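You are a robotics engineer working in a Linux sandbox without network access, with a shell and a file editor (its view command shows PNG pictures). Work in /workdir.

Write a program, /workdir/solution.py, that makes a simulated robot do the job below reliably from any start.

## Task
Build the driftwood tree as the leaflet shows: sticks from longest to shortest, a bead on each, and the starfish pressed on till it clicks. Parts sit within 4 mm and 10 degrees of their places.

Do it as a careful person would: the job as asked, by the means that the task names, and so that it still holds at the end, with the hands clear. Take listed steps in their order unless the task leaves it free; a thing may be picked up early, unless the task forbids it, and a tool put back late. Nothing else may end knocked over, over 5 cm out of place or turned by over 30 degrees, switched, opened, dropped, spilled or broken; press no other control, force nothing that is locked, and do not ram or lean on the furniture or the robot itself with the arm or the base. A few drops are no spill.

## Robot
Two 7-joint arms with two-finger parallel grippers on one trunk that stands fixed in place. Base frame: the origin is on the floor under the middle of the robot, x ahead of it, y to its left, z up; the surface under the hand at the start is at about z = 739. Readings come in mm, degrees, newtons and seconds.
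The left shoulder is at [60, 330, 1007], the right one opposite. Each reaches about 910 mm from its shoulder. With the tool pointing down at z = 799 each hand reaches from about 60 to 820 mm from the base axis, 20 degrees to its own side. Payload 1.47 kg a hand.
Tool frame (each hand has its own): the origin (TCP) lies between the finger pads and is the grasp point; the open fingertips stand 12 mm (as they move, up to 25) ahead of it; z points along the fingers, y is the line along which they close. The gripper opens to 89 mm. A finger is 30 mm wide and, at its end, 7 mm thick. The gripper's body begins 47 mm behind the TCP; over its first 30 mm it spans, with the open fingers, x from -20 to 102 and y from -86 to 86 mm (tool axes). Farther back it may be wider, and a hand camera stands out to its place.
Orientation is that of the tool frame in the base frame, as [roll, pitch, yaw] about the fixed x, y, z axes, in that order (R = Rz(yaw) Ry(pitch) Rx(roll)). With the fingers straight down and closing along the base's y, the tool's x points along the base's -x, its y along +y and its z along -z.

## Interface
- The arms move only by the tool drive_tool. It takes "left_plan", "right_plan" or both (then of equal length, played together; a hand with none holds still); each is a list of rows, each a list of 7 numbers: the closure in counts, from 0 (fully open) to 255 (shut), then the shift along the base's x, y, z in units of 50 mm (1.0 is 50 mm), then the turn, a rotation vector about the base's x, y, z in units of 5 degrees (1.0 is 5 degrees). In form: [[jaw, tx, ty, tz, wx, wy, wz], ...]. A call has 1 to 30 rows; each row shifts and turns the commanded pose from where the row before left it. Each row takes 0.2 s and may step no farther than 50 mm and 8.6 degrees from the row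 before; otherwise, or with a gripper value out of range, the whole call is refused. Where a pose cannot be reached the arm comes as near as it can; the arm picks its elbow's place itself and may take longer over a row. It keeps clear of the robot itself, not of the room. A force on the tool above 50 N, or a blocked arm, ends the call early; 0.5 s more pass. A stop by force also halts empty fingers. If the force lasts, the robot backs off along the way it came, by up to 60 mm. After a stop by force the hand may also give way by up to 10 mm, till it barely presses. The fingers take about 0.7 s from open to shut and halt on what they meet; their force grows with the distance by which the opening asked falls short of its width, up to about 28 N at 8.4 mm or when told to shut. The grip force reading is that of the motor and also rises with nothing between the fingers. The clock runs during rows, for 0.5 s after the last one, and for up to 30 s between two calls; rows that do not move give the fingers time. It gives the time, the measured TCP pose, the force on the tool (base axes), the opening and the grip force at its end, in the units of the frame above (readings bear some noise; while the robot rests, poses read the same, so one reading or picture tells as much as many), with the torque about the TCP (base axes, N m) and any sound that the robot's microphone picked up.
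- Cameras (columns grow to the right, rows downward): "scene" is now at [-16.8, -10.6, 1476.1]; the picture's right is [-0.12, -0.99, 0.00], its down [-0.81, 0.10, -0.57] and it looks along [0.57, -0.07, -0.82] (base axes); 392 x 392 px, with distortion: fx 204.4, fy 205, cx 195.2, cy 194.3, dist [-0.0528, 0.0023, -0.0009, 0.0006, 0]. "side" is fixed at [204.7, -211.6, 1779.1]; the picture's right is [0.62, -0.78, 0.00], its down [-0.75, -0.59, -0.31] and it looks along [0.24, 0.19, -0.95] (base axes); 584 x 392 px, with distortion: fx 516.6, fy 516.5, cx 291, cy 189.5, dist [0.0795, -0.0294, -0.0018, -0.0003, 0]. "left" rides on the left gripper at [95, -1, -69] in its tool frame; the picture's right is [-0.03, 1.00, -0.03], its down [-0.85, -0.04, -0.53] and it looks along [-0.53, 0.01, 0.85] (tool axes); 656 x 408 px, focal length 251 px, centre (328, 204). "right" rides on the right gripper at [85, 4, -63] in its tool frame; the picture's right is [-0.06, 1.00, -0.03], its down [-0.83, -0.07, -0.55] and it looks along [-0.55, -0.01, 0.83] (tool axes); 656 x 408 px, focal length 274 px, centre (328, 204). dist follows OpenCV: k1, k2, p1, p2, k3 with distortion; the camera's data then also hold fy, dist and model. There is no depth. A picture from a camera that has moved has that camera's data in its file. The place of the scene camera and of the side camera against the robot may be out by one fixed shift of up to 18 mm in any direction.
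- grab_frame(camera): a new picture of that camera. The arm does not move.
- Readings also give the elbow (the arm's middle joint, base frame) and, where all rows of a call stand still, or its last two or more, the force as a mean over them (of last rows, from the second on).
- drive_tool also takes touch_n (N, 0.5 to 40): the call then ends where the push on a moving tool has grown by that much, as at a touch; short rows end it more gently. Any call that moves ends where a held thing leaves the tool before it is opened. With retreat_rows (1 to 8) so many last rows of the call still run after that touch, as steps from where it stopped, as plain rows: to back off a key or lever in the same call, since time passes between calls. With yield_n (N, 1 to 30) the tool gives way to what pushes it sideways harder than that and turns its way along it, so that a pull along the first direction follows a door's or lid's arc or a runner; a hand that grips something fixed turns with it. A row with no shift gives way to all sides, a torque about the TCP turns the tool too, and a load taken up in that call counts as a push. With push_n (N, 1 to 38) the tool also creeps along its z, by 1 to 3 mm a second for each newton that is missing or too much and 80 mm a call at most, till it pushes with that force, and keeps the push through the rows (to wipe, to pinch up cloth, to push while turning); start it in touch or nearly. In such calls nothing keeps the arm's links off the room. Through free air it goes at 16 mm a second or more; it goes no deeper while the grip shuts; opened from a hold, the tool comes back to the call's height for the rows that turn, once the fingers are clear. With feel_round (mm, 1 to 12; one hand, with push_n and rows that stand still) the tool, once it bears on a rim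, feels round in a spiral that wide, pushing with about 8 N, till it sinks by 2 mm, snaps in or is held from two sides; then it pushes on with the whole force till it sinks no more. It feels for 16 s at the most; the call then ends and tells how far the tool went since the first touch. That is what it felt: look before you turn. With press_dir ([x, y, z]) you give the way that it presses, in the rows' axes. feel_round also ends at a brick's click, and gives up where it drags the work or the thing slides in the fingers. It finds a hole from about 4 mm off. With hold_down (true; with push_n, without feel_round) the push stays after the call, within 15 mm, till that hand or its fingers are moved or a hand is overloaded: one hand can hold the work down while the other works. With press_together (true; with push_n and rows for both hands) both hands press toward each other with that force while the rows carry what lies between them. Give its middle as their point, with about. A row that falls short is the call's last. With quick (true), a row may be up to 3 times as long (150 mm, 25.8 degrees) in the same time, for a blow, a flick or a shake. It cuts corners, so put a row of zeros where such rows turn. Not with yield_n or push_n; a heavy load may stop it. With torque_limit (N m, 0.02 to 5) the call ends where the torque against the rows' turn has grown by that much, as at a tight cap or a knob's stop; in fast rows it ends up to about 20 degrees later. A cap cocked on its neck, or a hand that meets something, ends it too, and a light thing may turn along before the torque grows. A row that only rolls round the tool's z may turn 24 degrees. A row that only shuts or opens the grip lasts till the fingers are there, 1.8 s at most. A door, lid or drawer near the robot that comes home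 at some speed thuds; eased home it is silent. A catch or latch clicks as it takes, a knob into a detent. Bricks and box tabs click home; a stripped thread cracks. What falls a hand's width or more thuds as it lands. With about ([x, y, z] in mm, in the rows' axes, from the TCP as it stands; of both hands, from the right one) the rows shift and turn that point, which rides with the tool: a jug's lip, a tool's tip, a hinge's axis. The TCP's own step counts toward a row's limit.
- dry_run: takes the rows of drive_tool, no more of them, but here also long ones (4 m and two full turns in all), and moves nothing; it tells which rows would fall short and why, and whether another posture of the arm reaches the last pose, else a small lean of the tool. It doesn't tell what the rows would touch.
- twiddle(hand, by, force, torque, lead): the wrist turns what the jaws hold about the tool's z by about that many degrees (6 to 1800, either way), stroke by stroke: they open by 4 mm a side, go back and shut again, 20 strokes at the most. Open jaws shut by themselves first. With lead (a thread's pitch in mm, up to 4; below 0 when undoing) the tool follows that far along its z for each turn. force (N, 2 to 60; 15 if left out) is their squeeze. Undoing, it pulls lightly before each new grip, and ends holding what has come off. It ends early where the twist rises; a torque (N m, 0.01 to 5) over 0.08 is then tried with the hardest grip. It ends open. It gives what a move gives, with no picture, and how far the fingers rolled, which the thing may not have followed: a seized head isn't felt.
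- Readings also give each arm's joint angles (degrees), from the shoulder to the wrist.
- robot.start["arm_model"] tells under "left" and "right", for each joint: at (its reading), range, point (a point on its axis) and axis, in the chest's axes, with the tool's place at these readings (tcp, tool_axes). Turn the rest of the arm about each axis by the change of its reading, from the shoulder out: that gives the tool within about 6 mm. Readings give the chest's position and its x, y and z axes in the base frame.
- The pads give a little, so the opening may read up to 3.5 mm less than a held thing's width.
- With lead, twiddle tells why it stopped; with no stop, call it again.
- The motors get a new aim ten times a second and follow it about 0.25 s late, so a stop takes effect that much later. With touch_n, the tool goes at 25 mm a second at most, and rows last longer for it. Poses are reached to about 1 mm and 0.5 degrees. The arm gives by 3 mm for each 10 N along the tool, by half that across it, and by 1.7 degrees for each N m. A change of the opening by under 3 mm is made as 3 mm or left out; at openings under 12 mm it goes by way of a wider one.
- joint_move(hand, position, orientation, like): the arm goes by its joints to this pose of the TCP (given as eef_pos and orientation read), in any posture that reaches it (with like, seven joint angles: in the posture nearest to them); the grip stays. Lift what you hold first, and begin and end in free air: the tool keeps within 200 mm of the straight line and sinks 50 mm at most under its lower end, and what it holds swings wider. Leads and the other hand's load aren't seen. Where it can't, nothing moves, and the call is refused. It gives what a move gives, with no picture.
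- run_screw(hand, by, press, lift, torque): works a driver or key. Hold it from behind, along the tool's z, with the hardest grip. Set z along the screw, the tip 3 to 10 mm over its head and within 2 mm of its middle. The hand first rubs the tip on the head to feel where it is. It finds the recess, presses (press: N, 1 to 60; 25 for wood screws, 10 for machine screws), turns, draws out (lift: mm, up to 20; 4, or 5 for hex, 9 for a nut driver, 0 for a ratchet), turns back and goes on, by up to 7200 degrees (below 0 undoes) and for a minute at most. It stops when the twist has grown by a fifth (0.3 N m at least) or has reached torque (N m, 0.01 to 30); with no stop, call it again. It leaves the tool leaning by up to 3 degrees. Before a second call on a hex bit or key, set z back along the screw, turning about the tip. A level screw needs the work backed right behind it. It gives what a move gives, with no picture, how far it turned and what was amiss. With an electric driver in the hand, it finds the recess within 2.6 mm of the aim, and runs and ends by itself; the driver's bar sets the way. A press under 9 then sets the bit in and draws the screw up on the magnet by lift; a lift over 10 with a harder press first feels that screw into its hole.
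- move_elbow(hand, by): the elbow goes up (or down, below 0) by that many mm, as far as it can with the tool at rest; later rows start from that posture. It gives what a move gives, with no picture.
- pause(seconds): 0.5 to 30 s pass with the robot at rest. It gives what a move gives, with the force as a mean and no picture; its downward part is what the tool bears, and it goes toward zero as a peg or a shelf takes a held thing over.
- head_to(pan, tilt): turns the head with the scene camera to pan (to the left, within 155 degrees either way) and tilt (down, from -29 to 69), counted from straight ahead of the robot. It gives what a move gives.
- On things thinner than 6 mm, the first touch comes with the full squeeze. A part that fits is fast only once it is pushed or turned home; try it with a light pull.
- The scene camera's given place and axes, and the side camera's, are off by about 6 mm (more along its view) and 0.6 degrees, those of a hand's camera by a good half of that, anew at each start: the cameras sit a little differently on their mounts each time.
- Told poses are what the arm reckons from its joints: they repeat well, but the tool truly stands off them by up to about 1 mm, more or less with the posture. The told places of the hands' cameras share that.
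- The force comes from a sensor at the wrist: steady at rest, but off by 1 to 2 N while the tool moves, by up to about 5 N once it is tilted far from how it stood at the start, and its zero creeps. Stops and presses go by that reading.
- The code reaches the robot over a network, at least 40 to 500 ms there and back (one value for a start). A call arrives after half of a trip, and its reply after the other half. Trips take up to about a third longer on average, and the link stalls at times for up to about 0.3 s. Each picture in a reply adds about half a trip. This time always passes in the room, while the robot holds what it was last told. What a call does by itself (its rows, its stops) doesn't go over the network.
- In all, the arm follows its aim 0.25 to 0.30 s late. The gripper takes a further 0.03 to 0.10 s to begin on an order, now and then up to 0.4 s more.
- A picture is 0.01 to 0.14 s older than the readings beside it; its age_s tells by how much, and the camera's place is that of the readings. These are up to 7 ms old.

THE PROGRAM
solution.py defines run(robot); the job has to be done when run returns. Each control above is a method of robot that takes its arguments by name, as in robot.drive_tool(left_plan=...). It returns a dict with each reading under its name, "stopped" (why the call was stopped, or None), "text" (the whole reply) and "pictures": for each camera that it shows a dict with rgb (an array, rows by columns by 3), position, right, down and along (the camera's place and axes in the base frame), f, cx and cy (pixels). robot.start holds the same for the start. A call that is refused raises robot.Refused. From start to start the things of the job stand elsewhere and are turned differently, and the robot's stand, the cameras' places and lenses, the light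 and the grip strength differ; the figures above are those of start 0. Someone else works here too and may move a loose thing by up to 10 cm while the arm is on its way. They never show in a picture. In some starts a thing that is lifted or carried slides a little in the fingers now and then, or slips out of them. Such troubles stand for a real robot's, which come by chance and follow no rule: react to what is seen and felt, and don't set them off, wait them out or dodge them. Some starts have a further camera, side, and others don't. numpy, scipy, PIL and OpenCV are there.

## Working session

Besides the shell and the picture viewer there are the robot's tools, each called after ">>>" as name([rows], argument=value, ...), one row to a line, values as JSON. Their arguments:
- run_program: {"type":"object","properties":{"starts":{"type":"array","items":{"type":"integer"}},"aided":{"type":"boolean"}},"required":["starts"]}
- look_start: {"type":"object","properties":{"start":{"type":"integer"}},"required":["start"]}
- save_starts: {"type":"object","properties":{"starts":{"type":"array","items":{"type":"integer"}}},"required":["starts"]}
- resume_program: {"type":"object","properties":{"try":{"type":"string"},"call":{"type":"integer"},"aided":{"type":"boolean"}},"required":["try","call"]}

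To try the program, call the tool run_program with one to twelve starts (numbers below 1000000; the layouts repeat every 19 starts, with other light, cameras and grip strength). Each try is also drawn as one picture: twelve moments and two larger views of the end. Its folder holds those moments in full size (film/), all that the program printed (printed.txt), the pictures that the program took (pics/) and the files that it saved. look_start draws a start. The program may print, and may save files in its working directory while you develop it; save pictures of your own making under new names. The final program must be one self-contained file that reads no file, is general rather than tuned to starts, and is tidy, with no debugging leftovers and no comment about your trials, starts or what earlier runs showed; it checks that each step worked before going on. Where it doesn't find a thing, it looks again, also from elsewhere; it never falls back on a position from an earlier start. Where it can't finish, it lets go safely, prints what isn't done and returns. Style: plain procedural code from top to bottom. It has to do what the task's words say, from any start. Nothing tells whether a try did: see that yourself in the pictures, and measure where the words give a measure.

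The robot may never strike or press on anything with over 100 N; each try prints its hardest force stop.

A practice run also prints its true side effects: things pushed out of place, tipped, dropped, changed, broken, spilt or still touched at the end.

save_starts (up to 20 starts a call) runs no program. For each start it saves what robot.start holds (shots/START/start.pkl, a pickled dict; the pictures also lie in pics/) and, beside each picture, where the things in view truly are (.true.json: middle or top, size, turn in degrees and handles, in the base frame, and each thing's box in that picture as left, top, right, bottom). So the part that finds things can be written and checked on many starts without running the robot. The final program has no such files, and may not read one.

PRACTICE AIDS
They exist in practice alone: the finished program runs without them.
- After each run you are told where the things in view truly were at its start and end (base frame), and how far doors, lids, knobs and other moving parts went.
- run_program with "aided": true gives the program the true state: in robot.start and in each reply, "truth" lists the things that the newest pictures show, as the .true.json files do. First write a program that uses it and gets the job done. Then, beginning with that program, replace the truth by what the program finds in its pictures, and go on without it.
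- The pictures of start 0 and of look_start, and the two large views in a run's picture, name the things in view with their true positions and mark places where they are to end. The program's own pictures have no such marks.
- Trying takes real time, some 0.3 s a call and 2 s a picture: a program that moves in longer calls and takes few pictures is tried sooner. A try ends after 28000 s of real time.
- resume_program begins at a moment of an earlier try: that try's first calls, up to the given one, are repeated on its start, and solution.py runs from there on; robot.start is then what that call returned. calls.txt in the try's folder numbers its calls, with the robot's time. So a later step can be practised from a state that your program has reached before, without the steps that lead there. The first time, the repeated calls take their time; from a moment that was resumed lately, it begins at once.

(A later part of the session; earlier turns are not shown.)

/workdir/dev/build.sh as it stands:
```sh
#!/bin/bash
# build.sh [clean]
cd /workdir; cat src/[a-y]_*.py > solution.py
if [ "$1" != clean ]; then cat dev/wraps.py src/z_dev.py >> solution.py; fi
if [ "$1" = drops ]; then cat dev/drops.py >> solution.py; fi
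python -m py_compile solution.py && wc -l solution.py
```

>>> run_program(starts=[111,112,113,114,115,116,117,118,119,120])

```text
start 111: the program ran to its end; ended at 1205 s after 639 calls; force stops 0; side effects: none; picture: runs/046_start111/film.png
truly, at the start (base frame, mm): stone tree base middle [513.0, -99.0, 861.0], turned 69.0 degrees; driftwood stick middle [495.0, 114.0, 747.0], turned -111.0 degrees; sea glass bead middle [385.0, -73.0, 745.0], turned 71.0 degrees; driftwood stick middle [560.0, -290.0, 747.0], turned -90.0 degrees; sea glass bead middle [333.0, -115.0, 745.0], turned -98.0 degrees; driftwood stick middle [613.0, 102.0, 747.0], turned -86.0 degrees; sea glass bead middle [616.0, -127.0, 745.0], turned -137.0 degrees; driftwood stick middle [447.0, 115.0, 747.0], turned 69.0 degrees; sea glass bead middle [296.0, -36.0, 745.0], turned 124.0 degrees; driftwood stick middle [349.0, 62.0, 747.0], turned 86.0 degrees; sea glass bead middle [583.0, -420.0, 745.0], turned 85.0 degrees; driftwood stick middle [564.0, 80.0, 747.0], turned -72.0 degrees; sea glass bead middle [344.0, -382.0, 745.0], turned 5.0 degrees; driftwood stick middle [306.0, -244.0, 747.0], turned -59.0 degrees; sea glass bead middle [380.0, -272.0, 745.0], turned 164.0 degrees; starfish topper middle [496.0, -306.0, 787.0], turned -102.0 degrees
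truly, at the end (base frame, mm): stone tree base middle [513.0, -99.0, 861.0], turned 69.0 degrees; driftwood stick middle [513.0, -100.0, 784.0], turned -111.0 degrees; sea glass bead middle [514.0, -100.0, 879.0], turned 71.0 degrees; driftwood stick middle [513.0, -100.0, 811.0], turned -86.0 degrees; sea glass bead middle [513.0, -100.0, 825.0], turned -67.0 degrees; driftwood stick middle [513.0, -100.0, 838.0], turned 51.0 degrees; sea glass bead middle [513.0, -99.0, 933.0], turned 178.0 degrees; driftwood stick middle [513.0, -100.0, 865.0], turned 83.0 degrees; sea glass bead middle [514.0, -100.0, 960.0], turned 169.0 degrees; driftwood stick middle [514.0, -99.0, 892.0], turned 48.0 degrees; sea glass bead middle [514.0, -100.0, 906.0], turned 117.0 degrees; driftwood stick middle [513.0, -99.0, 920.0], turned -95.0 degrees; sea glass bead middle [513.0, -99.0, 852.0], turned 42.0 degrees; driftwood stick middle [514.0, -99.0, 947.0], turned -110.0 degrees; sea glass bead middle [513.0, -100.0, 798.0], turned 179.0 degrees; starfish topper middle [513.0, -99.0, 1003.0], turned -110.0 degrees
The tree is built.

start 112: the program ran to its end; ended at 1294 s after 831 calls; force stops 0; side effects: none; picture: runs/046_start112/film.png
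truly, at the start (base frame, mm): stone tree base middle [502.0, 77.0, 880.0], turned -106.0 degrees; driftwood stick middle [512.0, 313.0, 755.0], turned -61.0 degrees; sea glass bead middle [457.0, -48.0, 752.0], turned 63.0 degrees; driftwood stick middle [608.0, 219.0, 755.0], turned 102.0 degrees; sea glass bead middle [546.0, -133.0, 752.0], turned 41.0 degrees; driftwood stick middle [653.0, -132.0, 755.0], turned -87.0 degrees; sea glass bead middle [609.0, 95.0, 752.0], turned -88.0 degrees; driftwood stick middle [369.0, 292.0, 755.0], turned 92.0 degrees; sea glass bead middle [308.0, 1.0, 752.0], turned 90.0 degrees; driftwood stick middle [418.0, 256.0, 755.0], turned -82.0 degrees; sea glass bead middle [317.0, 89.0, 752.0], turned 10.0 degrees; driftwood stick middle [378.0, 130.0, 755.0], turned -43.0 degrees; sea glass bead middle [304.0, 157.0, 752.0], turned -117.0 degrees; driftwood stick middle [583.0, -42.0, 755.0], turned 83.0 degrees; sea glass bead middle [330.0, -124.0, 752.0], turned -149.0 degrees; starfish topper middle [482.0, -110.0, 799.0], turned 105.0 degrees
truly, at the end (base frame, mm): stone tree base middle [502.0, 77.0, 880.0], turned -106.0 degrees; driftwood stick middle [501.0, 77.0, 796.0], turned -106.0 degrees; sea glass bead middle [502.0, 77.0, 989.0], turned 78.0 degrees; driftwood stick middle [501.0, 77.0, 826.0], turned 98.0 degrees; driftwood stick middle [501.0, 76.0, 855.0], turned -125.0 degrees; sea glass bead middle [502.0, 77.0, 960.0], turned -135.0 degrees; driftwood stick middle [502.0, 77.0, 885.0], turned 87.0 degrees; sea glass bead middle [501.0, 77.0, 900.0], turned 31.0 degrees; driftwood stick middle [502.0, 77.0, 915.0], turned -127.0 degrees; sea glass bead middle [501.0, 77.0, 840.0], turned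 -35.0 degrees; driftwood stick middle [502.0, 76.0, 945.0], turned -90.0 degrees; sea glass bead middle [501.0, 77.0, 870.0], turned -143.0 degrees; driftwood stick middle [501.0, 76.0, 975.0], turned 74.0 degrees; sea glass bead middle [501.0, 77.0, 811.0], turned -119.0 degrees; starfish topper middle [502.0, 77.0, 1036.0], turned 73.0 degrees; tin middle [377.0, 533.0, 759.0], turned -151.0 degrees
Setback: the arm fell short of a pose.
Setback: the fingers are empty.
Setback: the hole does not go over the rod.
Setback: the fingers are empty.
The tree is built.

start 113: the program ran to its end; ended at 911 s after 546 calls; force stops 0; side effects: none; picture: runs/046_start113/film.png
truly, at the start (base frame, mm): stone tree base middle [523.0, 59.0, 870.0], turned -69.0 degrees; driftwood stick middle [414.0, 206.0, 746.0], turned 91.0 degrees; sea glass bead middle [326.0, 307.0, 744.0], turned 73.0 degrees; driftwood stick middle [517.0, 258.0, 746.0], turned 98.0 degrees; sea glass bead middle [404.0, -15.0, 744.0], turned -43.0 degrees; driftwood stick middle [457.0, -133.0, 746.0], turned 4.0 degrees; sea glass bead middle [384.0, 63.0, 744.0], turned 71.0 degrees; driftwood stick middle [629.0, 265.0, 746.0], turned -87.0 degrees; sea glass bead middle [609.0, 70.0, 744.0], turned 136.0 degrees; driftwood stick middle [579.0, 237.0, 746.0], turned 82.0 degrees; sea glass bead middle [344.0, -141.0, 744.0], turned 26.0 degrees; driftwood stick middle [456.0, 333.0, 746.0], turned -75.0 degrees; sea glass bead middle [479.0, 211.0, 744.0], turned -90.0 degrees; driftwood stick middle [713.0, -218.0, 746.0], turned -11.0 degrees; sea glass bead middle [334.0, 7.0, 744.0], turned 54.0 degrees; starfish topper middle [553.0, -181.0, 790.0],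 turned 34.0 degrees
truly, at the end (base frame, mm): stone tree base middle [522.0, 59.0, 870.0], turned -69.0 degrees; driftwood stick middle [522.0, 60.0, 787.0], turned 111.0 degrees; sea glass bead middle [522.0, 60.0, 802.0], turned 43.0 degrees; driftwood stick middle [522.0, 60.0, 817.0], turned 135.0 degrees; sea glass bead middle [522.0, 60.0, 831.0], turned -13.0 degrees; driftwood stick middle [522.0, 60.0, 846.0], turned -88.0 degrees; sea glass bead middle [522.0, 60.0, 861.0], turned 43.0 degrees; driftwood stick middle [522.0, 60.0, 876.0], turned -55.0 degrees; sea glass bead middle [522.0, 60.0, 890.0], turned 164.0 degrees; driftwood stick middle [522.0, 60.0, 905.0], turned 89.0 degrees; sea glass bead middle [522.0, 59.0, 920.0], turned 57.0 degrees; driftwood stick middle [522.0, 59.0, 935.0], turned -53.0 degrees; sea glass bead middle [522.0, 59.0, 949.0], turned -75.0 degrees; driftwood stick middle [522.0, 60.0, 964.0], turned 111.0 degrees; sea glass bead middle [522.0, 59.0, 979.0], turned 24.0 degrees; starfish topper middle [522.0, 59.0, 1025.0], turned 111.0 degrees
The tree is built.

start 114: the program ran to its end; ended at 1021 s after 622 calls; force stops 0; side effects: none; picture: runs/046_start114/film.png
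truly, at the start (base frame, mm): stone tree base middle [559.0, -106.0, 862.0], turned -113.0 degrees; driftwood stick middle [625.0, 208.0, 747.0], turned -4.0 degrees; sea glass bead middle [446.0, -260.0, 745.0], turned -138.0 degrees; driftwood stick middle [437.0, 72.0, 747.0], turned -103.0 degrees; sea glass bead middle [578.0, -377.0, 745.0], turned -44.0 degrees; driftwood stick middle [528.0, 74.0, 747.0], turned -124.0 degrees; sea glass bead middle [377.0, -373.0, 745.0], turned -166.0 degrees; driftwood stick middle [622.0, -266.0, 747.0], turned -116.0 degrees; sea glass bead middle [455.0, -89.0, 745.0], turned 159.0 degrees; driftwood stick middle [364.0, 75.0, 747.0], turned -90.0 degrees; sea glass bead middle [665.0, -50.0, 745.0], turned -161.0 degrees; driftwood stick middle [470.0, -198.0, 747.0], turned 171.0 degrees; sea glass bead middle [656.0, -87.0, 745.0], turned 90.0 degrees; driftwood stick middle [660.0, 120.0, 747.0], turned 4.0 degrees; sea glass bead middle [671.0, -361.0, 745.0], turned 53.0 degrees; starfish topper middle [452.0, -313.0, 788.0], turned 10.0 degrees
truly, at the end (base frame, mm): stone tree base middle [559.0, -106.0, 862.0], turned -112.0 degrees; driftwood stick middle [558.0, -106.0, 785.0], turned 66.0 degrees; sea glass bead middle [558.0, -105.0, 799.0], turned -124.0 degrees; driftwood stick middle [558.0, -106.0, 812.0], turned -89.0 degrees; sea glass bead middle [558.0, -106.0, 908.0], turned -27.0 degrees; driftwood stick middle [558.0, -106.0, 840.0], turned -132.0 degrees; sea glass bead middle [558.0, -106.0, 936.0], turned -165.0 degrees; driftwood stick middle [558.0, -106.0, 867.0], turned -101.0 degrees; sea glass bead middle [558.0, -106.0, 964.0], turned 159.0 degrees; driftwood stick middle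 [559.0, -106.0, 895.0], turned -135.0 degrees; sea glass bead middle [559.0, -106.0, 826.0], turned -138.0 degrees; driftwood stick middle [558.0, -106.0, 922.0], turned 83.0 degrees; sea glass bead middle [558.0, -106.0, 853.0], turned 135.0 degrees; driftwood stick middle [558.0, -106.0, 950.0], turned 67.0 degrees; sea glass bead middle [558.0, -105.0, 881.0], turned 81.0 degrees; starfish topper middle [559.0, -106.0, 1006.0], turned 67.0 degrees
The tree is built.

start 115: the program ran to its end; ended at 860 s after 576 calls; force stops 0; side effects: none; picture: runs/046_start115/film.png
truly, at the start (base frame, mm): stone tree base middle [490.0, 5.0, 860.0], turned 171.0 degrees; driftwood stick middle [583.0, 96.0, 744.0], turned 91.0 degrees; sea glass bead middle [394.0, -186.0, 742.0], turned -64.0 degrees; driftwood stick middle [453.0, 190.0, 744.0], turned -99.0 degrees; sea glass bead middle [347.0, -233.0, 742.0], turned 112.0 degrees; driftwood stick middle [333.0, 277.0, 744.0], turned 141.0 degrees; sea glass bead middle [357.0, -83.0, 742.0], turned -158.0 degrees; driftwood stick middle [596.0, -168.0, 744.0], turned -83.0 degrees; sea glass bead middle [609.0, -26.0, 742.0], turned 66.0 degrees; driftwood stick middle [298.0, 99.0, 744.0], turned 172.0 degrees; sea glass bead middle [447.0, -206.0, 742.0], turned -95.0 degrees; driftwood stick middle [545.0, 264.0, 744.0], turned -173.0 degrees; sea glass bead middle [297.0, -153.0, 742.0], turned -25.0 degrees; driftwood stick middle [435.0, -112.0, 744.0], turned 5.0 degrees; sea glass bead middle [378.0, -154.0, 742.0], turned 66.0 degrees; starfish topper middle [538.0, -243.0, 785.0], turned -56.0 degrees
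truly, at the end (base frame, mm): stone tree base middle [491.0, 5.0, 860.0], turned 171.0 degrees; driftwood stick middle [490.0, 5.0, 782.0], turned 171.0 degrees; sea glass bead middle [490.0, 6.0, 796.0], turned -33.0 degrees; driftwood stick middle [490.0, 6.0, 810.0], turned 15.0 degrees; sea glass bead middle [491.0, 5.0, 907.0], turned 145.0 degrees; driftwood stick middle [490.0, 5.0, 838.0], turned 152.0 degrees; sea glass bead middle [491.0, 5.0, 934.0], turned -159.0 degrees; driftwood stick middle [490.0, 6.0, 865.0], turned -176.0 degrees; sea glass bead middle [491.0, 5.0, 879.0], turned 65.0 degrees; driftwood stick middle [491.0, 5.0, 893.0], turned 150.0 degrees; sea glass bead middle [490.0, 5.0, 824.0], turned -77.0 degrees; driftwood stick middle [491.0, 5.0, 920.0], turned -173.0 degrees; sea glass bead middle [491.0, 6.0, 851.0], turned 18.0 degrees; driftwood stick middle [491.0, 5.0, 948.0], turned -9.0 degrees; sea glass bead middle [491.0, 6.0, 962.0], turned 98.0 degrees; starfish topper middle [491.0, 5.0, 1005.0], turned 170.0 degrees
The tree is built.

start 116: the program ran to its end; ended at 824 s after 541 calls; force stops 0; side effects: none; picture: runs/046_start116/film.png
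truly, at the start (base frame, mm): stone tree base middle [541.0, 76.0, 865.0], turned -90.0 degrees; driftwood stick middle [332.0, 225.0, 749.0], turned -96.0 degrees; sea glass bead middle [504.0, -191.0, 746.0], turned 91.0 degrees; driftwood stick middle [499.0, 246.0, 749.0], turned -86.0 degrees; sea glass bead middle [372.0, -76.0, 746.0], turned 83.0 degrees; driftwood stick middle [666.0, -139.0, 749.0], turned -88.0 degrees; sea glass bead middle [315.0, 95.0, 746.0], turned 178.0 degrees; driftwood stick middle [595.0, -142.0, 749.0], turned 89.0 degrees; sea glass bead middle [444.0, -12.0, 746.0], turned 29.0 degrees; driftwood stick middle [631.0, 268.0, 748.0], turned 103.0 degrees; sea glass bead middle [437.0, 83.0, 746.0], turned -79.0 degrees; driftwood stick middle [446.0, 186.0, 749.0], turned -61.0 degrees; sea glass bead middle [405.0, -148.0, 746.0], turned -122.0 degrees; driftwood stick middle [587.0, 237.0, 749.0], turned -80.0 degrees; sea glass bead middle [389.0, -265.0, 746.0], turned 50.0 degrees; starfish topper middle [535.0, -91.0, 790.0], turned 58.0 degrees
truly, at the end (base frame, mm): stone tree base middle [541.0, 76.0, 865.0], turned -90.0 degrees; driftwood stick middle [540.0, 77.0, 787.0], turned -90.0 degrees; sea glass bead middle [541.0, 76.0, 968.0], turned 71.0 degrees; driftwood stick middle [541.0, 77.0, 815.0], turned -65.0 degrees; sea glass bead middle [541.0, 76.0, 912.0], turned 112.0 degrees; driftwood stick middle [540.0, 76.0, 843.0], turned -108.0 degrees; sea glass bead middle [541.0, 76.0, 940.0], turned 145.0 degrees; driftwood stick middle [541.0, 76.0, 870.0], turned 105.0 degrees; sea glass bead middle [541.0, 77.0, 884.0], turned 30.0 degrees; driftwood stick middle [541.0, 76.0, 898.0], turned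 69.0 degrees; sea glass bead middle [540.0, 76.0, 829.0], turned -79.0 degrees; driftwood stick middle [541.0, 76.0, 926.0], turned -73.0 degrees; sea glass bead middle [540.0, 77.0, 856.0], turned -92.0 degrees; driftwood stick middle [541.0, 77.0, 954.0], turned -89.0 degrees; sea glass bead middle [541.0, 76.0, 801.0], turned 79.0 degrees; starfish topper middle [541.0, 76.0, 1011.0], turned 91.0 degrees
The tree is built.

start 117: the program ran to its end; ended at 929 s after 584 calls; force stops 0; side effects: none; picture: runs/046_start117/film.png
truly, at the start (base frame, mm): stone tree base middle [485.0, 62.0, 867.0], turned -79.0 degrees; driftwood stick middle [448.0, 260.0, 751.0], turned -67.0 degrees; sea glass bead middle [365.0, -135.0, 749.0], turned 126.0 degrees; driftwood stick middle [298.0, 220.0, 751.0], turned -76.0 degrees; sea glass bead middle [343.0, 12.0, 749.0], turned -63.0 degrees; driftwood stick middle [581.0, -144.0, 751.0], turned 107.0 degrees; sea glass bead middle [317.0, -105.0, 749.0], turned -34.0 degrees; driftwood stick middle [566.0, 283.0, 751.0], turned 107.0 degrees; sea glass bead middle [245.0, 107.0, 749.0], turned -61.0 degrees; driftwood stick middle [372.0, 181.0, 751.0], turned -84.0 degrees; sea glass bead middle [431.0, -167.0, 749.0], turned -44.0 degrees; driftwood stick middle [502.0, -81.0, 751.0], turned 93.0 degrees; sea glass bead middle [333.0, 57.0, 749.0], turned 14.0 degrees; driftwood stick middle [517.0, 293.0, 751.0], turned -86.0 degrees; sea glass bead middle [368.0, -54.0, 749.0], turned -95.0 degrees; starfish topper middle [519.0, -195.0, 792.0], turned -157.0 degrees
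truly, at the end (base frame, mm): stone tree base middle [485.0, 62.0, 867.0], turned -79.0 degrees; driftwood stick middle [485.0, 62.0, 789.0], turned -79.0 degrees; sea glass bead middle [485.0, 62.0, 803.0], turned 169.0 degrees; driftwood stick middle [485.0, 62.0, 817.0], turned -56.0 degrees; sea glass bead middle [485.0, 61.0, 914.0], turned -17.0 degrees; driftwood stick middle [485.0, 62.0, 845.0], turned 82.0 degrees; sea glass bead middle [485.0, 62.0, 859.0], turned 27.0 degrees; driftwood stick middle [485.0, 61.0, 872.0], turned 116.0 degrees; sea glass bead middle [485.0, 61.0, 970.0], turned -105.0 degrees; driftwood stick middle [485.0, 61.0, 900.0], turned -100.0 degrees; sea glass bead middle [485.0, 62.0, 831.0], turned 0.0 degrees; driftwood stick middle [485.0, 62.0, 928.0], turned -67.0 degrees; sea glass bead middle [485.0, 62.0, 942.0], turned 0.0 degrees; driftwood stick middle [486.0, 61.0, 956.0], turned -79.0 degrees; sea glass bead middle [485.0, 61.0, 886.0], turned -58.0 degrees; starfish topper middle [485.0, 62.0, 1013.0], turned -79.0 degrees
The tree is built.

start 118: the program ran to its end; ended at 961 s after 586 calls; force stops 0; side effects: none; picture: runs/046_start118/film.png
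truly, at the start (base frame, mm): stone tree base middle [428.0, -10.0, 868.0], turned -16.0 degrees; driftwood stick middle [287.0, 235.0, 755.0], turned -96.0 degrees; sea glass bead middle [396.0, -120.0, 752.0], turned 130.0 degrees; driftwood stick middle [555.0, 175.0, 755.0], turned 78.0 degrees; sea glass bead middle [263.0, -73.0, 752.0], turned 177.0 degrees; driftwood stick middle [459.0, 167.0, 755.0], turned -74.0 degrees; sea glass bead middle [361.0, 137.0, 752.0], turned 66.0 degrees; driftwood stick middle [575.0, 335.0, 755.0], turned -170.0 degrees; sea glass bead middle [388.0, 177.0, 752.0], turned 116.0 degrees; driftwood stick middle [561.0, -166.0, 755.0], turned -72.0 degrees; sea glass bead middle [313.0, -150.0, 752.0], turned -77.0 degrees; driftwood stick middle [318.0, 68.0, 755.0], turned 90.0 degrees; sea glass bead middle [264.0, -252.0, 752.0], turned -8.0 degrees; driftwood stick middle [438.0, -174.0, 755.0], turned 87.0 degrees; sea glass bead middle [361.0, -181.0, 752.0], turned -93.0 degrees; starfish topper middle [502.0, -228.0, 795.0], turned 18.0 degrees
truly, at the end (base frame, mm): stone tree base middle [428.0, -10.0, 868.0], turned -16.0 degrees; driftwood stick middle [427.0, -10.0, 792.0], turned 165.0 degrees; sea glass bead middle [428.0, -11.0, 967.0], turned 85.0 degrees; driftwood stick middle [427.0, -10.0, 819.0], turned -171.0 degrees; sea glass bead middle [428.0, -10.0, 913.0], turned -138.0 degrees; driftwood stick middle [427.0, -10.0, 846.0], turned -33.0 degrees; sea glass bead middle [428.0, -11.0, 940.0], turned 88.0 degrees; driftwood stick middle [427.0, -10.0, 872.0], turned 179.0 degrees; sea glass bead middle [428.0, -10.0, 886.0], turned 116.0 degrees; driftwood stick middle [428.0, -10.0,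 899.0], turned -37.0 degrees; sea glass bead middle [427.0, -10.0, 832.0], turned -76.0 degrees; driftwood stick middle [428.0, -11.0, 926.0], turned -180.0 degrees; sea glass bead middle [427.0, -10.0, 859.0], turned 7.0 degrees; driftwood stick middle [428.0, -10.0, 953.0], turned -16.0 degrees; sea glass bead middle [427.0, -10.0, 805.0], turned -94.0 degrees; starfish topper middle [428.0, -10.0, 1009.0], turned -16.0 degrees
The tree is built.

start 119: the program ran to its end; ended at 1089 s after 586 calls; force stops 0; side effects: none; picture: runs/046_start119/film.png
truly, at the start (base frame, mm): stone tree base middle [545.0, 29.0, 887.0], turned -78.0 degrees; driftwood stick middle [501.0, 245.0, 757.0], turned -70.0 degrees; sea glass bead middle [382.0, -182.0, 754.0], turned -87.0 degrees; driftwood stick middle [347.0, 219.0, 757.0], turned -96.0 degrees; sea glass bead middle [328.0, -220.0, 754.0], turned 121.0 degrees; driftwood stick middle [434.0, 205.0, 757.0], turned 85.0 degrees; sea glass bead middle [378.0, 100.0, 754.0], turned -154.0 degrees; driftwood stick middle [660.0, -69.0, 757.0], turned -89.0 degrees; sea glass bead middle [496.0, -92.0, 754.0], turned 178.0 degrees; driftwood stick middle [640.0, 347.0, 757.0], turned 8.0 degrees; sea glass bead middle [330.0, -62.0, 754.0], turned 76.0 degrees; driftwood stick middle [437.0, -18.0, 757.0], turned -75.0 degrees; sea glass bead middle [473.0, -181.0, 754.0], turned -47.0 degrees; driftwood stick middle [628.0, 76.0, 757.0], turned 110.0 degrees; sea glass bead middle [389.0, -109.0, 754.0], turned 142.0 degrees; starfish topper middle [556.0, -182.0, 803.0], turned -164.0 degrees
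truly, at the end (base frame, mm): stone tree base middle [545.0, 29.0, 887.0], turned -78.0 degrees; driftwood stick middle [546.0, 29.0, 800.0], turned -79.0 degrees; sea glass bead middle [545.0, 29.0, 815.0], turned -58.0 degrees; driftwood stick middle [545.0, 29.0, 831.0], turned -55.0 degrees; sea glass bead middle [545.0, 29.0, 846.0], turned 166.0 degrees; driftwood stick middle [545.0, 29.0, 862.0], turned 82.0 degrees; sea glass bead middle [545.0, 28.0, 970.0], turned 176.0 degrees; driftwood stick middle [545.0, 29.0, 893.0], turned 114.0 degrees; sea glass bead middle [545.0, 29.0, 1001.0], turned 162.0 degrees; driftwood stick middle [545.0, 29.0, 923.0], turned -101.0 degrees; sea glass bead middle [545.0, 29.0, 939.0], turned 105.0 degrees; driftwood stick middle [546.0, 28.0, 955.0], turned -64.0 degrees; sea glass bead middle [546.0, 29.0, 877.0], turned -32.0 degrees; driftwood stick middle [545.0, 29.0, 986.0], turned 100.0 degrees; sea glass bead middle [545.0, 29.0, 908.0], turned 172.0 degrees; starfish topper middle [545.0, 29.0, 1050.0], turned -79.0 degrees
Setback: the fingers are empty.
The tree is built.

start 120: the program ran to its end; ended at 1354 s after 772 calls; force stops 0; side effects: none; picture: runs/046_start120/film.png
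truly, at the start (base frame, mm): stone tree base middle [483.0, 0.0, 860.0], turned -122.0 degrees; driftwood stick middle [388.0, 280.0, 744.0], turned 84.0 degrees; sea glass bead middle [305.0, -255.0, 741.0], turned -110.0 degrees; driftwood stick middle [584.0, 139.0, 744.0], turned 68.0 degrees; sea glass bead middle [350.0, -75.0, 741.0], turned 108.0 degrees; driftwood stick middle [519.0, 239.0, 744.0], turned 63.0 degrees; sea glass bead middle [461.0, -282.0, 741.0], turned 140.0 degrees; driftwood stick middle [594.0, -75.0, 744.0], turned -96.0 degrees; sea glass bead middle [324.0, -172.0, 741.0], turned 28.0 degrees; driftwood stick middle [448.0, 204.0, 744.0], turned -88.0 degrees; sea glass bead middle [411.0, -144.0, 741.0], turned 47.0 degrees; driftwood stick middle [332.0, 260.0, 744.0], turned -79.0 degrees; sea glass bead middle [361.0, 139.0, 741.0], turned -63.0 degrees; driftwood stick middle [511.0, -163.0, 744.0], turned 104.0 degrees; sea glass bead middle [335.0, 38.0, 741.0], turned -178.0 degrees; starfish topper middle [577.0, -250.0, 785.0], turned 19.0 degrees
truly, at the end (base frame, mm): stone tree base middle [483.0, 0.0, 860.0], turned -122.0 degrees; driftwood stick middle [682.0, 297.0, 748.0], turned -4.0 degrees; sea glass bead middle [305.0, -255.0, 741.0], turned -110.0 degrees; driftwood stick middle [439.0, 99.0, 744.0], turned -165.0 degrees; sea glass bead middle [350.0, -75.0, 741.0], turned 108.0 degrees; driftwood stick middle [519.0, 239.0, 744.0], turned 63.0 degrees; sea glass bead middle [461.0, -282.0, 741.0], turned 140.0 degrees; driftwood stick middle [480.0, -219.0, 744.0], turned 149.0 degrees; sea glass bead middle [324.0, -172.0, 741.0], turned 28.0 degrees; driftwood stick middle [448.0, 204.0,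 744.0], turned -88.0 degrees; sea glass bead middle [411.0, -144.0, 741.0], turned 47.0 degrees; driftwood stick middle [332.0, 260.0, 744.0], turned -79.0 degrees; sea glass bead middle [361.0, 139.0, 741.0], turned -63.0 degrees; driftwood stick middle [511.0, -163.0, 744.0], turned 104.0 degrees; sea glass bead middle [335.0, 38.0, 741.0], turned -178.0 degrees; starfish topper middle [577.0, -250.0, 785.0], turned 19.0 degrees
Setback: the arm fell short of a pose.
Setback: the arm fell short of a pose.
Setback: the arm fell short of a pose.
Setback: the stick is no longer where it was.
Setback: the next part is not in sight.
Setback: the stick is no longer where it was.
Setback: the next part is not in sight.
Setback: the stick is no longer where it was.
Setback: the next part is not in sight.
Setback: the next part is not in sight.
Setback: the next part is not in sight.
Setback: the next part is not in sight.
Setback: the fingers are empty.
Setback: the stick is no longer where it was.
Setback: the next part is not in sight.
Setback: the stick is no longer where it was.
Setback: the next part is not in sight.
Setback: the next part is not in sight.
Not done: 7 sticks, 7 beads and the starfish are not on the tree.
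```

View /workdir/runs/046_start120/film.png

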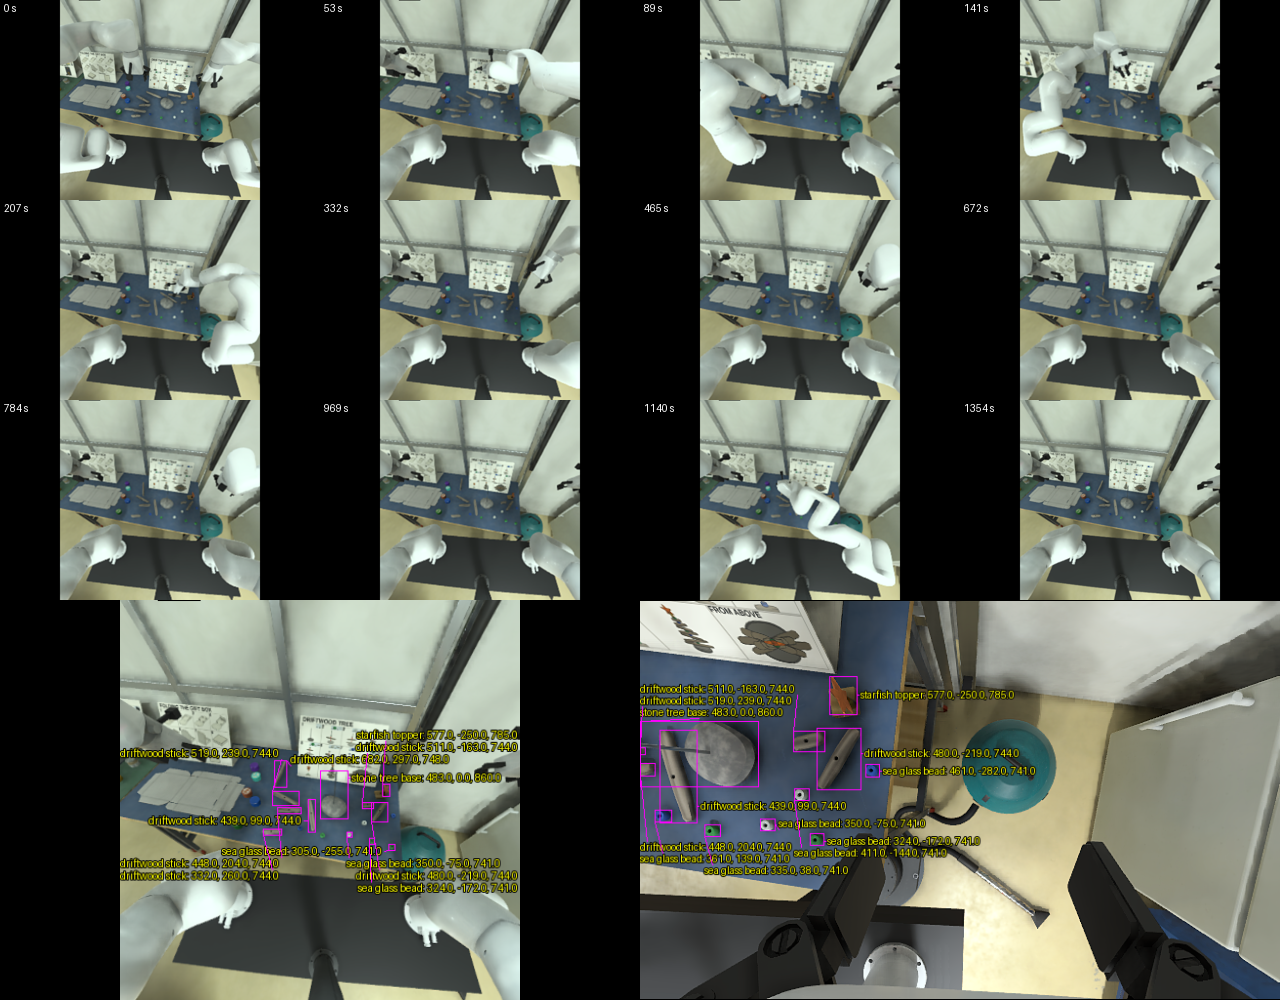

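```bash
cd /workdir; ls runs/046_start120 runs/046_start120/pics | head -40; head -c 6000 runs/046_start120/calls.txt; cat dev/wraps.py; cat src/z_dev.py; cat dev/ev.sh dev/lr.sh dev/sum.sh
```

```text
runs/046_start120:
calls.txt
film
film.png
pics
printed.txt
solution.py

runs/046_start120/pics:
000_left.json
000_left.png
000_right.json
000_right.png
000_scene.json
000_scene.png
000_side.json
000_side.png
007_left.json
007_left.png
011_left.json
011_left.png
015_left.json
015_left.png
018_left.json
018_left.png
023_right.json
023_right.png
027_right.json
027_right.png
031_right.json
031_right.png
034_right.json
034_right.png
038_right.json
038_right.png
042_right.json
042_right.png
050_left.json
050_left.png
075_left.json
1 1.3 s drive_tool
2 2.7 s drive_tool
3 6.0 s joint_move
4 7.7 s joint_move
5 9.0 s pause
6 9.3 s grab_frame
7 11.6 s joint_move
8 12.9 s pause
9 13.2 s grab_frame
10 15.4 s joint_move
11 16.7 s pause
12 17.0 s grab_frame
13 18.9 s joint_move
14 20.2 s pause
15 20.4 s grab_frame
16 23.3 s joint_move
17 25.7 s joint_move
18 27.0 s pause
19 27.3 s grab_frame
20 29.8 s joint_move
21 31.1 s pause
22 31.3 s grab_frame
23 33.6 s joint_move
24 34.8 s pause
25 35.1 s grab_frame
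26 37.0 s joint_move
27 38.2 s pause
28 38.6 s grab_frame
29 45.4 s joint_move
30 46.7 s pause
31 46.9 s grab_frame
32 52.7 s joint_move
33 53.9 s pause
34 54.2 s grab_frame
35 59.4 s joint_move
36 62.4 s joint_move
37 62.7 s dry_run
38 65.7 s drive_tool
39 67.0 s pause
40 67.2 s grab_frame
41 68.6 s pause
42 70.1 s drive_tool
43 71.3 s pause
44 74.4 s drive_tool
45 77.2 s drive_tool
46 78.1 s drive_tool
47 79.8 s drive_tool
48 81.1 s drive_tool
49 82.5 s drive_tool
50 87.3 s drive_tool
51 89.4 s drive_tool
52 92.0 s drive_tool
53 93.4 s drive_tool
54 94.6 s drive_tool
55 97.2 s drive_tool
56 98.6 s joint_move
57 100.0 s drive_tool
58 101.2 s pause
59 101.5 s grab_frame
60 105.9 s joint_move
61 106.2 s dry_run
62 108.4 s drive_tool
63 109.6 s pause
64 109.9 s grab_frame
65 111.2 s pause
66 112.7 s drive_tool
67 114.0 s pause
68 117.0 s drive_tool
69 119.8 s drive_tool
70 120.8 s drive_tool
71 122.4 s drive_tool
72 123.9 s drive_tool
73 126.7 s drive_tool
74 132.6 s drive_tool
75 133.9 s pause
76 134.1 s grab_frame
77 136.0 s drive_tool
78 136.9 s drive_tool
79 138.3 s drive_tool
80 139.5 s drive_tool
81 141.0 s drive_tool
82 144.3 s joint_move
83 145.6 s drive_tool
84 146.9 s pause
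85 147.2 s grab_frame
86 150.7 s joint_move
87 152.0 s pause
88 152.3 s grab_frame
89 154.7 s joint_move
90 156.0 s pause
91 156.3 s grab_frame
92 158.6 s joint_move
93 159.9 s pause
94 160.2 s grab_frame
95 162.1 s joint_move
96 163.4 s pause
97 163.6 s grab_frame
98 166.7 s joint_move
99 169.0 s joint_move
100 170.3 s pause
101 170.6 s grab_frame
102 173.0 s joint_move
103 174.3 s pause
104 174.6 s grab_frame
105 176.8 s joint_move
106 178.1 s pause
107 178.4 s grab_frame
108 180.3 s joint_move
109 181.5 s pause
110 181.8 s grab_frame
111 184.9 s joint_move
112 186.2 s pause
113 186.5 s grab_frame
114 195.3 s joint_move
115 195.6 s dry_run
116 198.0 s drive_tool
117 199.2 s pause
118 199.5 s grab_frame
119 200.9 s pause
120 202.4 s drive_tool
121 203.6 s pause
122 206.6 s drive_tool
123 209.4 s drive_tool
124 210.4 s drive_tool
125 212.2 s drive_tool
126 213.6 s drive_tool
127 215.0 s drive_tool
128 219.4 s drive_tool
129 221.4 s drive_tool
130 224.2 s drive_tool
131 225.8 s drive_tool
132 227.0 s drive_tool
133 229.6 s drive_tool
134 233.1 s joint_move
135 234.5 s drive_tool
136 235.7 s pause
137 236.0 s grab_frame
138 240.4 s joint_move
139 242.9 s joint_move
140 243.2 s dry_run
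141 245.6 s drive_tool
142 246.8 s pause
143 248.4 s drive_tool
144 249.6 s pause
145 252.0 s drive_tool
146 256.8 s drive_tool
147 257.7 s drive_tool
148 259.4 s drive_tool
149 261.6 s drive_tool
150 263.0 s drive_tool
151 265.0 s drive_tool
152 268.4 s drive_tool
153 270.4 s drive_tool
154 273.0 s drive_tool
155 274.4 s drive_tool
156 275.4 s drive_tool
157 278.4 s drive_tool
158 279.6 s drive_tool
159 280.7 s drive_tool
160 283.3 s drive_tool
161 285.4 s joint_move
162 286.9 s drive_tool
163 288.1 s pause
164 288.4 s grab_frame
165 293.3 s joint_move
166 293.6 s dry_run
167 296.5 s drive_tool
168 297.8 s pause
169 298.0 s grab_frame
170 300.1 s drive_tool
171 302.3 s drive_tool
172 305.3 s joint_move
173 306.7 s drive_tool
174 308.0 s pause
175 308.3 s grab_frame
176 313.5 s joint_move
177 314.8 s pause
178 315.0 s grab_frame
179 317.4 s joint_move
180 318.6 s pause
181 318.9 s grab_frame
182 321.4 s joint_move
183 322.6 s pause
184 322.9 s grab_frame
185 324.9 s joint_move
186 326.1 s pause
187 326.4 s grab_frame
188 329.3 s joint_move
189 331.9 s joint_move
190 333.2 s pause
191 333.4 s grab_frame
192 335.8 s joint_move
193 337.0 s pause
194 337.2 s grab_frame
195 339.6 s joint_move
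196 340.8 s pause
197 341.1 s grab_frame
198 343.1 s joint_move
199 344.4 s pause
200 344.7 s grab_frame
201 347.7 s joint_move
202 349.0 s pause
203 349.2 s grab_frame
204 358.2 s joint_move
205 361.1 s joint_move
206 361.4 s dry_run
207 363.6 s drive_tool
208 364.9 s pause
209 366.1 s pause
210 368.4 s drive_tool
211 369.7 s pause
212 372.1 s drive_tool
213 377.4 s drive_tool
214 378.4 s drive_tool
215 380.0 s drive_tool
216 381.0 s drive_tool
217 382.4 s drive_tool
218 383.8 s drive_tool
219 385.8 s drive_tool
220 387.9 s drive_tool
221 390.6 s drive_tool
222 392.0 s drive_tool
223 393.0 s drive_tool
224 395.8 s drive_tool
225 396.9 s drive_tool
226 398.2 s drive_tool
227 400.8 s drive_tool
228 403.0 s joint_move
229 404.5 s drive_tool
230 405.7 s pause
231 406.1 s grab_frame
232 410.8 s joint_move
233 411.0 s dry_run
234 414.2 s joint_move
235 414.4 s dry_run
236 415.7 s joint_move
237 416.0 s dry_run
238 418.2 s drive_tool
239 419.5 s pause
240 419.8 s grab_frame
241 421.9 s drive_tool
242 423.5 s drive_tool
243 426.3 s joint_move
244 427.7 s drive_tool
245 429.0 s pause
246 429.2 s grab_frame
247 434.1 s joint_move
248 435.4 s pause
249 435.6 s grab_frame
250 437.9 s joint_move
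251 439.1 s pause
252 439.4 s grab_frame
253 441.7 s joint_move
254 443.0 s pause
255 443.2 s grab_frame
256 445.2 s joint_move
257 446.4 s pause
258 446.7 s grab_frame
259 449.6 s joint_move
260 452.2 s joint_move
261 453.4 s pause
262 453.7 s grab_frame
263 456.1 s joint_move
264 457.4 s pause
265 457.6 s grab_frame
266 460.0 s joint_move
267 461.3 s pause
268 461.7 s grab_frame
269 463.7 s joint_move
270 465.1 s pause
271 465.3 s grab_frame
272 468.2 s joint_move
273 469.5 s pause
274 469.8 s grab_frame
275 479.4 s joint_move
276 482.3 s joint_move
277 482.6 s dry_run
278 484.8 s drive_tool
279 486.1 s pause
280 488.4 s drive_tool
281 489.6 s pause
282 490.6 s drive_tool
283 493.0 s drive_tool
284 49_POST='check_from_above is_on_tree spot_rod_tip spot_hole_in_hand aim_at_rod press_home start_on_rod spot_stray spot_star'.split()
_PRE='add_to_tree lay_aside make_safe lead_down press_from_above tip_over'.split()


# ======== DEV TAIL ========
import pickle, time, traceback, builtins
_LOG=open('log.txt','w');_S={'t':0,'n':0,'truth':{}};_VIEWS=[]
def _f(x):
    if isinstance(x,np.ndarray): return str(np.round(x.astype(float),1).tolist()) if x.size<9 else 'arr'
    if isinstance(x,(float,np.floating)): return str(round(float(x),2))
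    if isinstance(x,(list,tuple)): return '('+' '.join(_f(y) for y in x[:16])+')'
    if isinstance(x,Record):
        if hasattr(x,'shoulder'): return x.name
        if hasattr(x,'lens'): return 'view%d'%getattr(x,'n',-1)
        if hasattr(x,'arms'): return ''
        return '{'+' '.join(k+'='+_f(v) for k,v in vars(x).items() if k not in('view','pixel','slant','hole','breadth','home','laid','width','length'))+'}'
    return str(x)
def log(*a): builtins.print('%d %.0f'%(_S['n'],_S['t']),*[_f(x) for x in a],file=_LOG,flush=True)
def print(*a): log("PRINT",*a)
class _Robot:
    def __init__(s,r): s.r=r;s.start=r.start;s.Refused=r.Refused
    def __getattr__(s,name):
        def call(**k):
            try:r=getattr(s.r,name)(**k)
            except s.Refused as e: log('  REFUSED',name,k.get('position'),k.get('like'),str(e)[:200]);raise
            _S['n']+=1;_S['t']=r.get('time_s',_S['t'])
            extra={a:b for a,b in r.items() if not a.startswith(('left_','right_','chest','head ','truth','pict','text','time','stopped')) and 'joints allow' not in a}
            if name=='dry_run':
                if any('short' in a for a in r): log('  DRY',str(extra)[:230])
            elif name=='grab_frame': _S['truth']=r.get('truth')
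            elif name=='pause': h=_S['h'];log('    rest',np.array(r[h+'_eef_pos'])+Rotation.from_euler('xyz',r[h+'_orientation'],degrees=True).as_matrix()@CORNER,r.get('heard') or '')
            else:
                h=_S['h']=k.get('hand') or ('left' if 'left_plan' in k else 'right')
                R=Rotation.from_euler('xyz',r[h+'_orientation'],degrees=True).as_matrix()
                log('    mv',h[0],np.array(r[h+'_eef_pos'])+R@CORNER,round(bearing(R[:,0])),'F',r[h+'_contact_force'],'w',r[h+'_gripper_width'],[int(a) for a in r[h+'_joint angles']],'el',int(r[h+'_elbow'][2]),(r['stopped'] or '')[:70],extra or '')
            return r
        return call
def _wrap(name,pre=False):
    f=globals()[name]
    def g(*a,**k):
        if pre: log('>'+name,*a)
        t=time.process_time();r=f(*a,**k);t=time.process_time()-t
        if not pre: log(' ',name,'->',r if not(isinstance(r,list) and len(r)>7) else len(r),'cpu %.1f'%t if t>1 else '')
        return r
    globals()[name]=g
for _n in _POST: _wrap(_n)
for _n in _PRE: _wrap(_n,True)
_look=look
def look(arm):
    v=_look(arm);v.n=_S['n'];w=_S.get('w')
    _VIEWS.append(dict(n=v.n,hand=arm.name,tcp=arm.tcp,axes=arm.axes,opening=arm.opening,heading=arm.heading,mount=arm.mount,colour=arm.table_colour,truth=_S['truth'],
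        by=traceback.extract_stack()[-2].name,table=w.table,scale=w.scale,built=w.built,stone=getattr(w,'stone',None) and w.stone.xy.copy(),held=w.held and w.held.part.kind))
    pickle.dump(_VIEWS,open('views.pkl','wb'))
    if _S['truth']: log('   truth',[(t['name'][:9],t['centre'],t['yaw'],t['tilt']) for t in _S['truth'] if apart(t['centre'],arm.corner)<20 or 'base' in t['name']])
    return v
_fs=first_survey
def first_survey(w,a):
    _S['w']=w
    try:_fs(w,a)
    finally:
        log('SURVEY',w.table,w.scale,getattr(w,'stone',0),getattr(w,'leaflet',0),getattr(w,'colours',0),[(a.mount,a.eye,passing_lean(a)) for a in w.arms.values()])
        for p in w.loose: log('   ',p)
        strip=lambda r:Record(**{k:v for k,v in vars(r).items() if k not in('robot','view')})
        pickle.dump(Record(**{**vars(w),'arms':{k:strip(a) for k,a in w.arms.items()},'loose':[strip(p) for p in w.loose],'kit':[strip(p) for p in w.loose]}),open('world.pkl','wb'))
_run=run
def run(robot):
    t=time.time()
    try:
        _run(_Robot(robot))
        if robot.start.get('truth'):
            T=robot.grab_frame(camera='scene')['truth'];b=[x for x in T if 'base' in x['name']][0];w=_S['w']
            o=[];A=[x for x in T if x is not b and x['name'][:3] in('dri','sea','sta')]
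            for x in sorted([x for x in A if apart(x['centre'],b['centre'])<8 and 'bead' not in x['name']],key=lambda x:x['centre'][2]):
                k=7 if 'star' in x['name'] else abs(STICK_LENGTHS-x['size'][0]/w.scale).argmin()
                dz=x['centre'][2]-(b['foot_top_z'][1]+20*w.scale if k==7 else b['foot_top_z'][0]+seat_height(w,2*k)+8*w.scale)
                o.append('%d:%+d/z%+d'%(k,wrap(x['yaw']-b['yaw']-(STICK_TURNS+(0,))[k],180),round(dz))+(' T%d'%x['tilt'] if x['tilt']>2 else '')+(' off%.0f'%apart(x['centre'],b['centre']) if apart(x['centre'],b['centre'])>2.5 else ''))
            log('JUDGE',*o,'loose',[(x['name'][:5],x['centre']) for x in A if apart(x['centre'],b['centre'])>=8])
    except Exception: log(traceback.format_exc());builtins.print("CRASHED: see log.txt")
    finally: log('END real',time.time()-t,'cpu',time.process_time())
#!/bin/bash
# events other than plain additions
dev/lg.sh $1 400 | grep -v -e rod_tip -e ">add_to" -e " star -> {star" -e " star -> None" -e SURVEY -e '^ *[~^]*$' -e "is_on_tree -> False" | sed -E 's/ (w-?0\.[0-9]+|green=[-0-9.]+|stray=False|wood|orange)//g; s/PRINT //' | cut -c1-${2:-170} | head -${3:-50}
#!/bin/bash
# lr.sh DIR from to
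awk -v a=$2 -v b=$3 '$1>=a && $1<=b' runs/$1/log.txt | sed -E 's/ \([-0-9]+ [-0-9]+ [-0-9]+ [-0-9]+ [-0-9 ]+\) el [0-9]+//; s/stopped in row ([0-9]+) \([a-z]+ hand\): the force on the tool changed.*much?/TOUCH\1/; s/stopped in row ([0-9]+) \([a-z]+ hand\): the force on the tool changed by as mu?/TOUCH\1/; s/  +/ /g; s/,//g' | cut -c1-${4:-200}
#!/bin/bash
# sum.sh RUN : outcome of each start
for d in $(ls -dv /workdir/runs/$1_start*); do echo "== ${d##*start}: asides $(grep -c '>lay_aside' $d/log.txt) dry $(grep -c DRY $d/log.txt) refused $(grep -c REFUSED $d/log.txt)"; grep -e PRINT -e JUDGE -e Traceback -e Error -e "END real" -e "-> False" -e "is_on_tree" $d/log.txt | sed 's/PRINT //' | cut -c1-170 | head -${2:-14}; grep -o -e "^[0-9]* .*leant[^']*" -e "^[0-9]* .*thud" $d/log.txt | sed -E 's/ F .*\{//' | head -4; done
```

```bash
cd /workdir && cp solution.py /workdir/clean_046.py && dev/build.sh
```

```text
1650 solution.py
```

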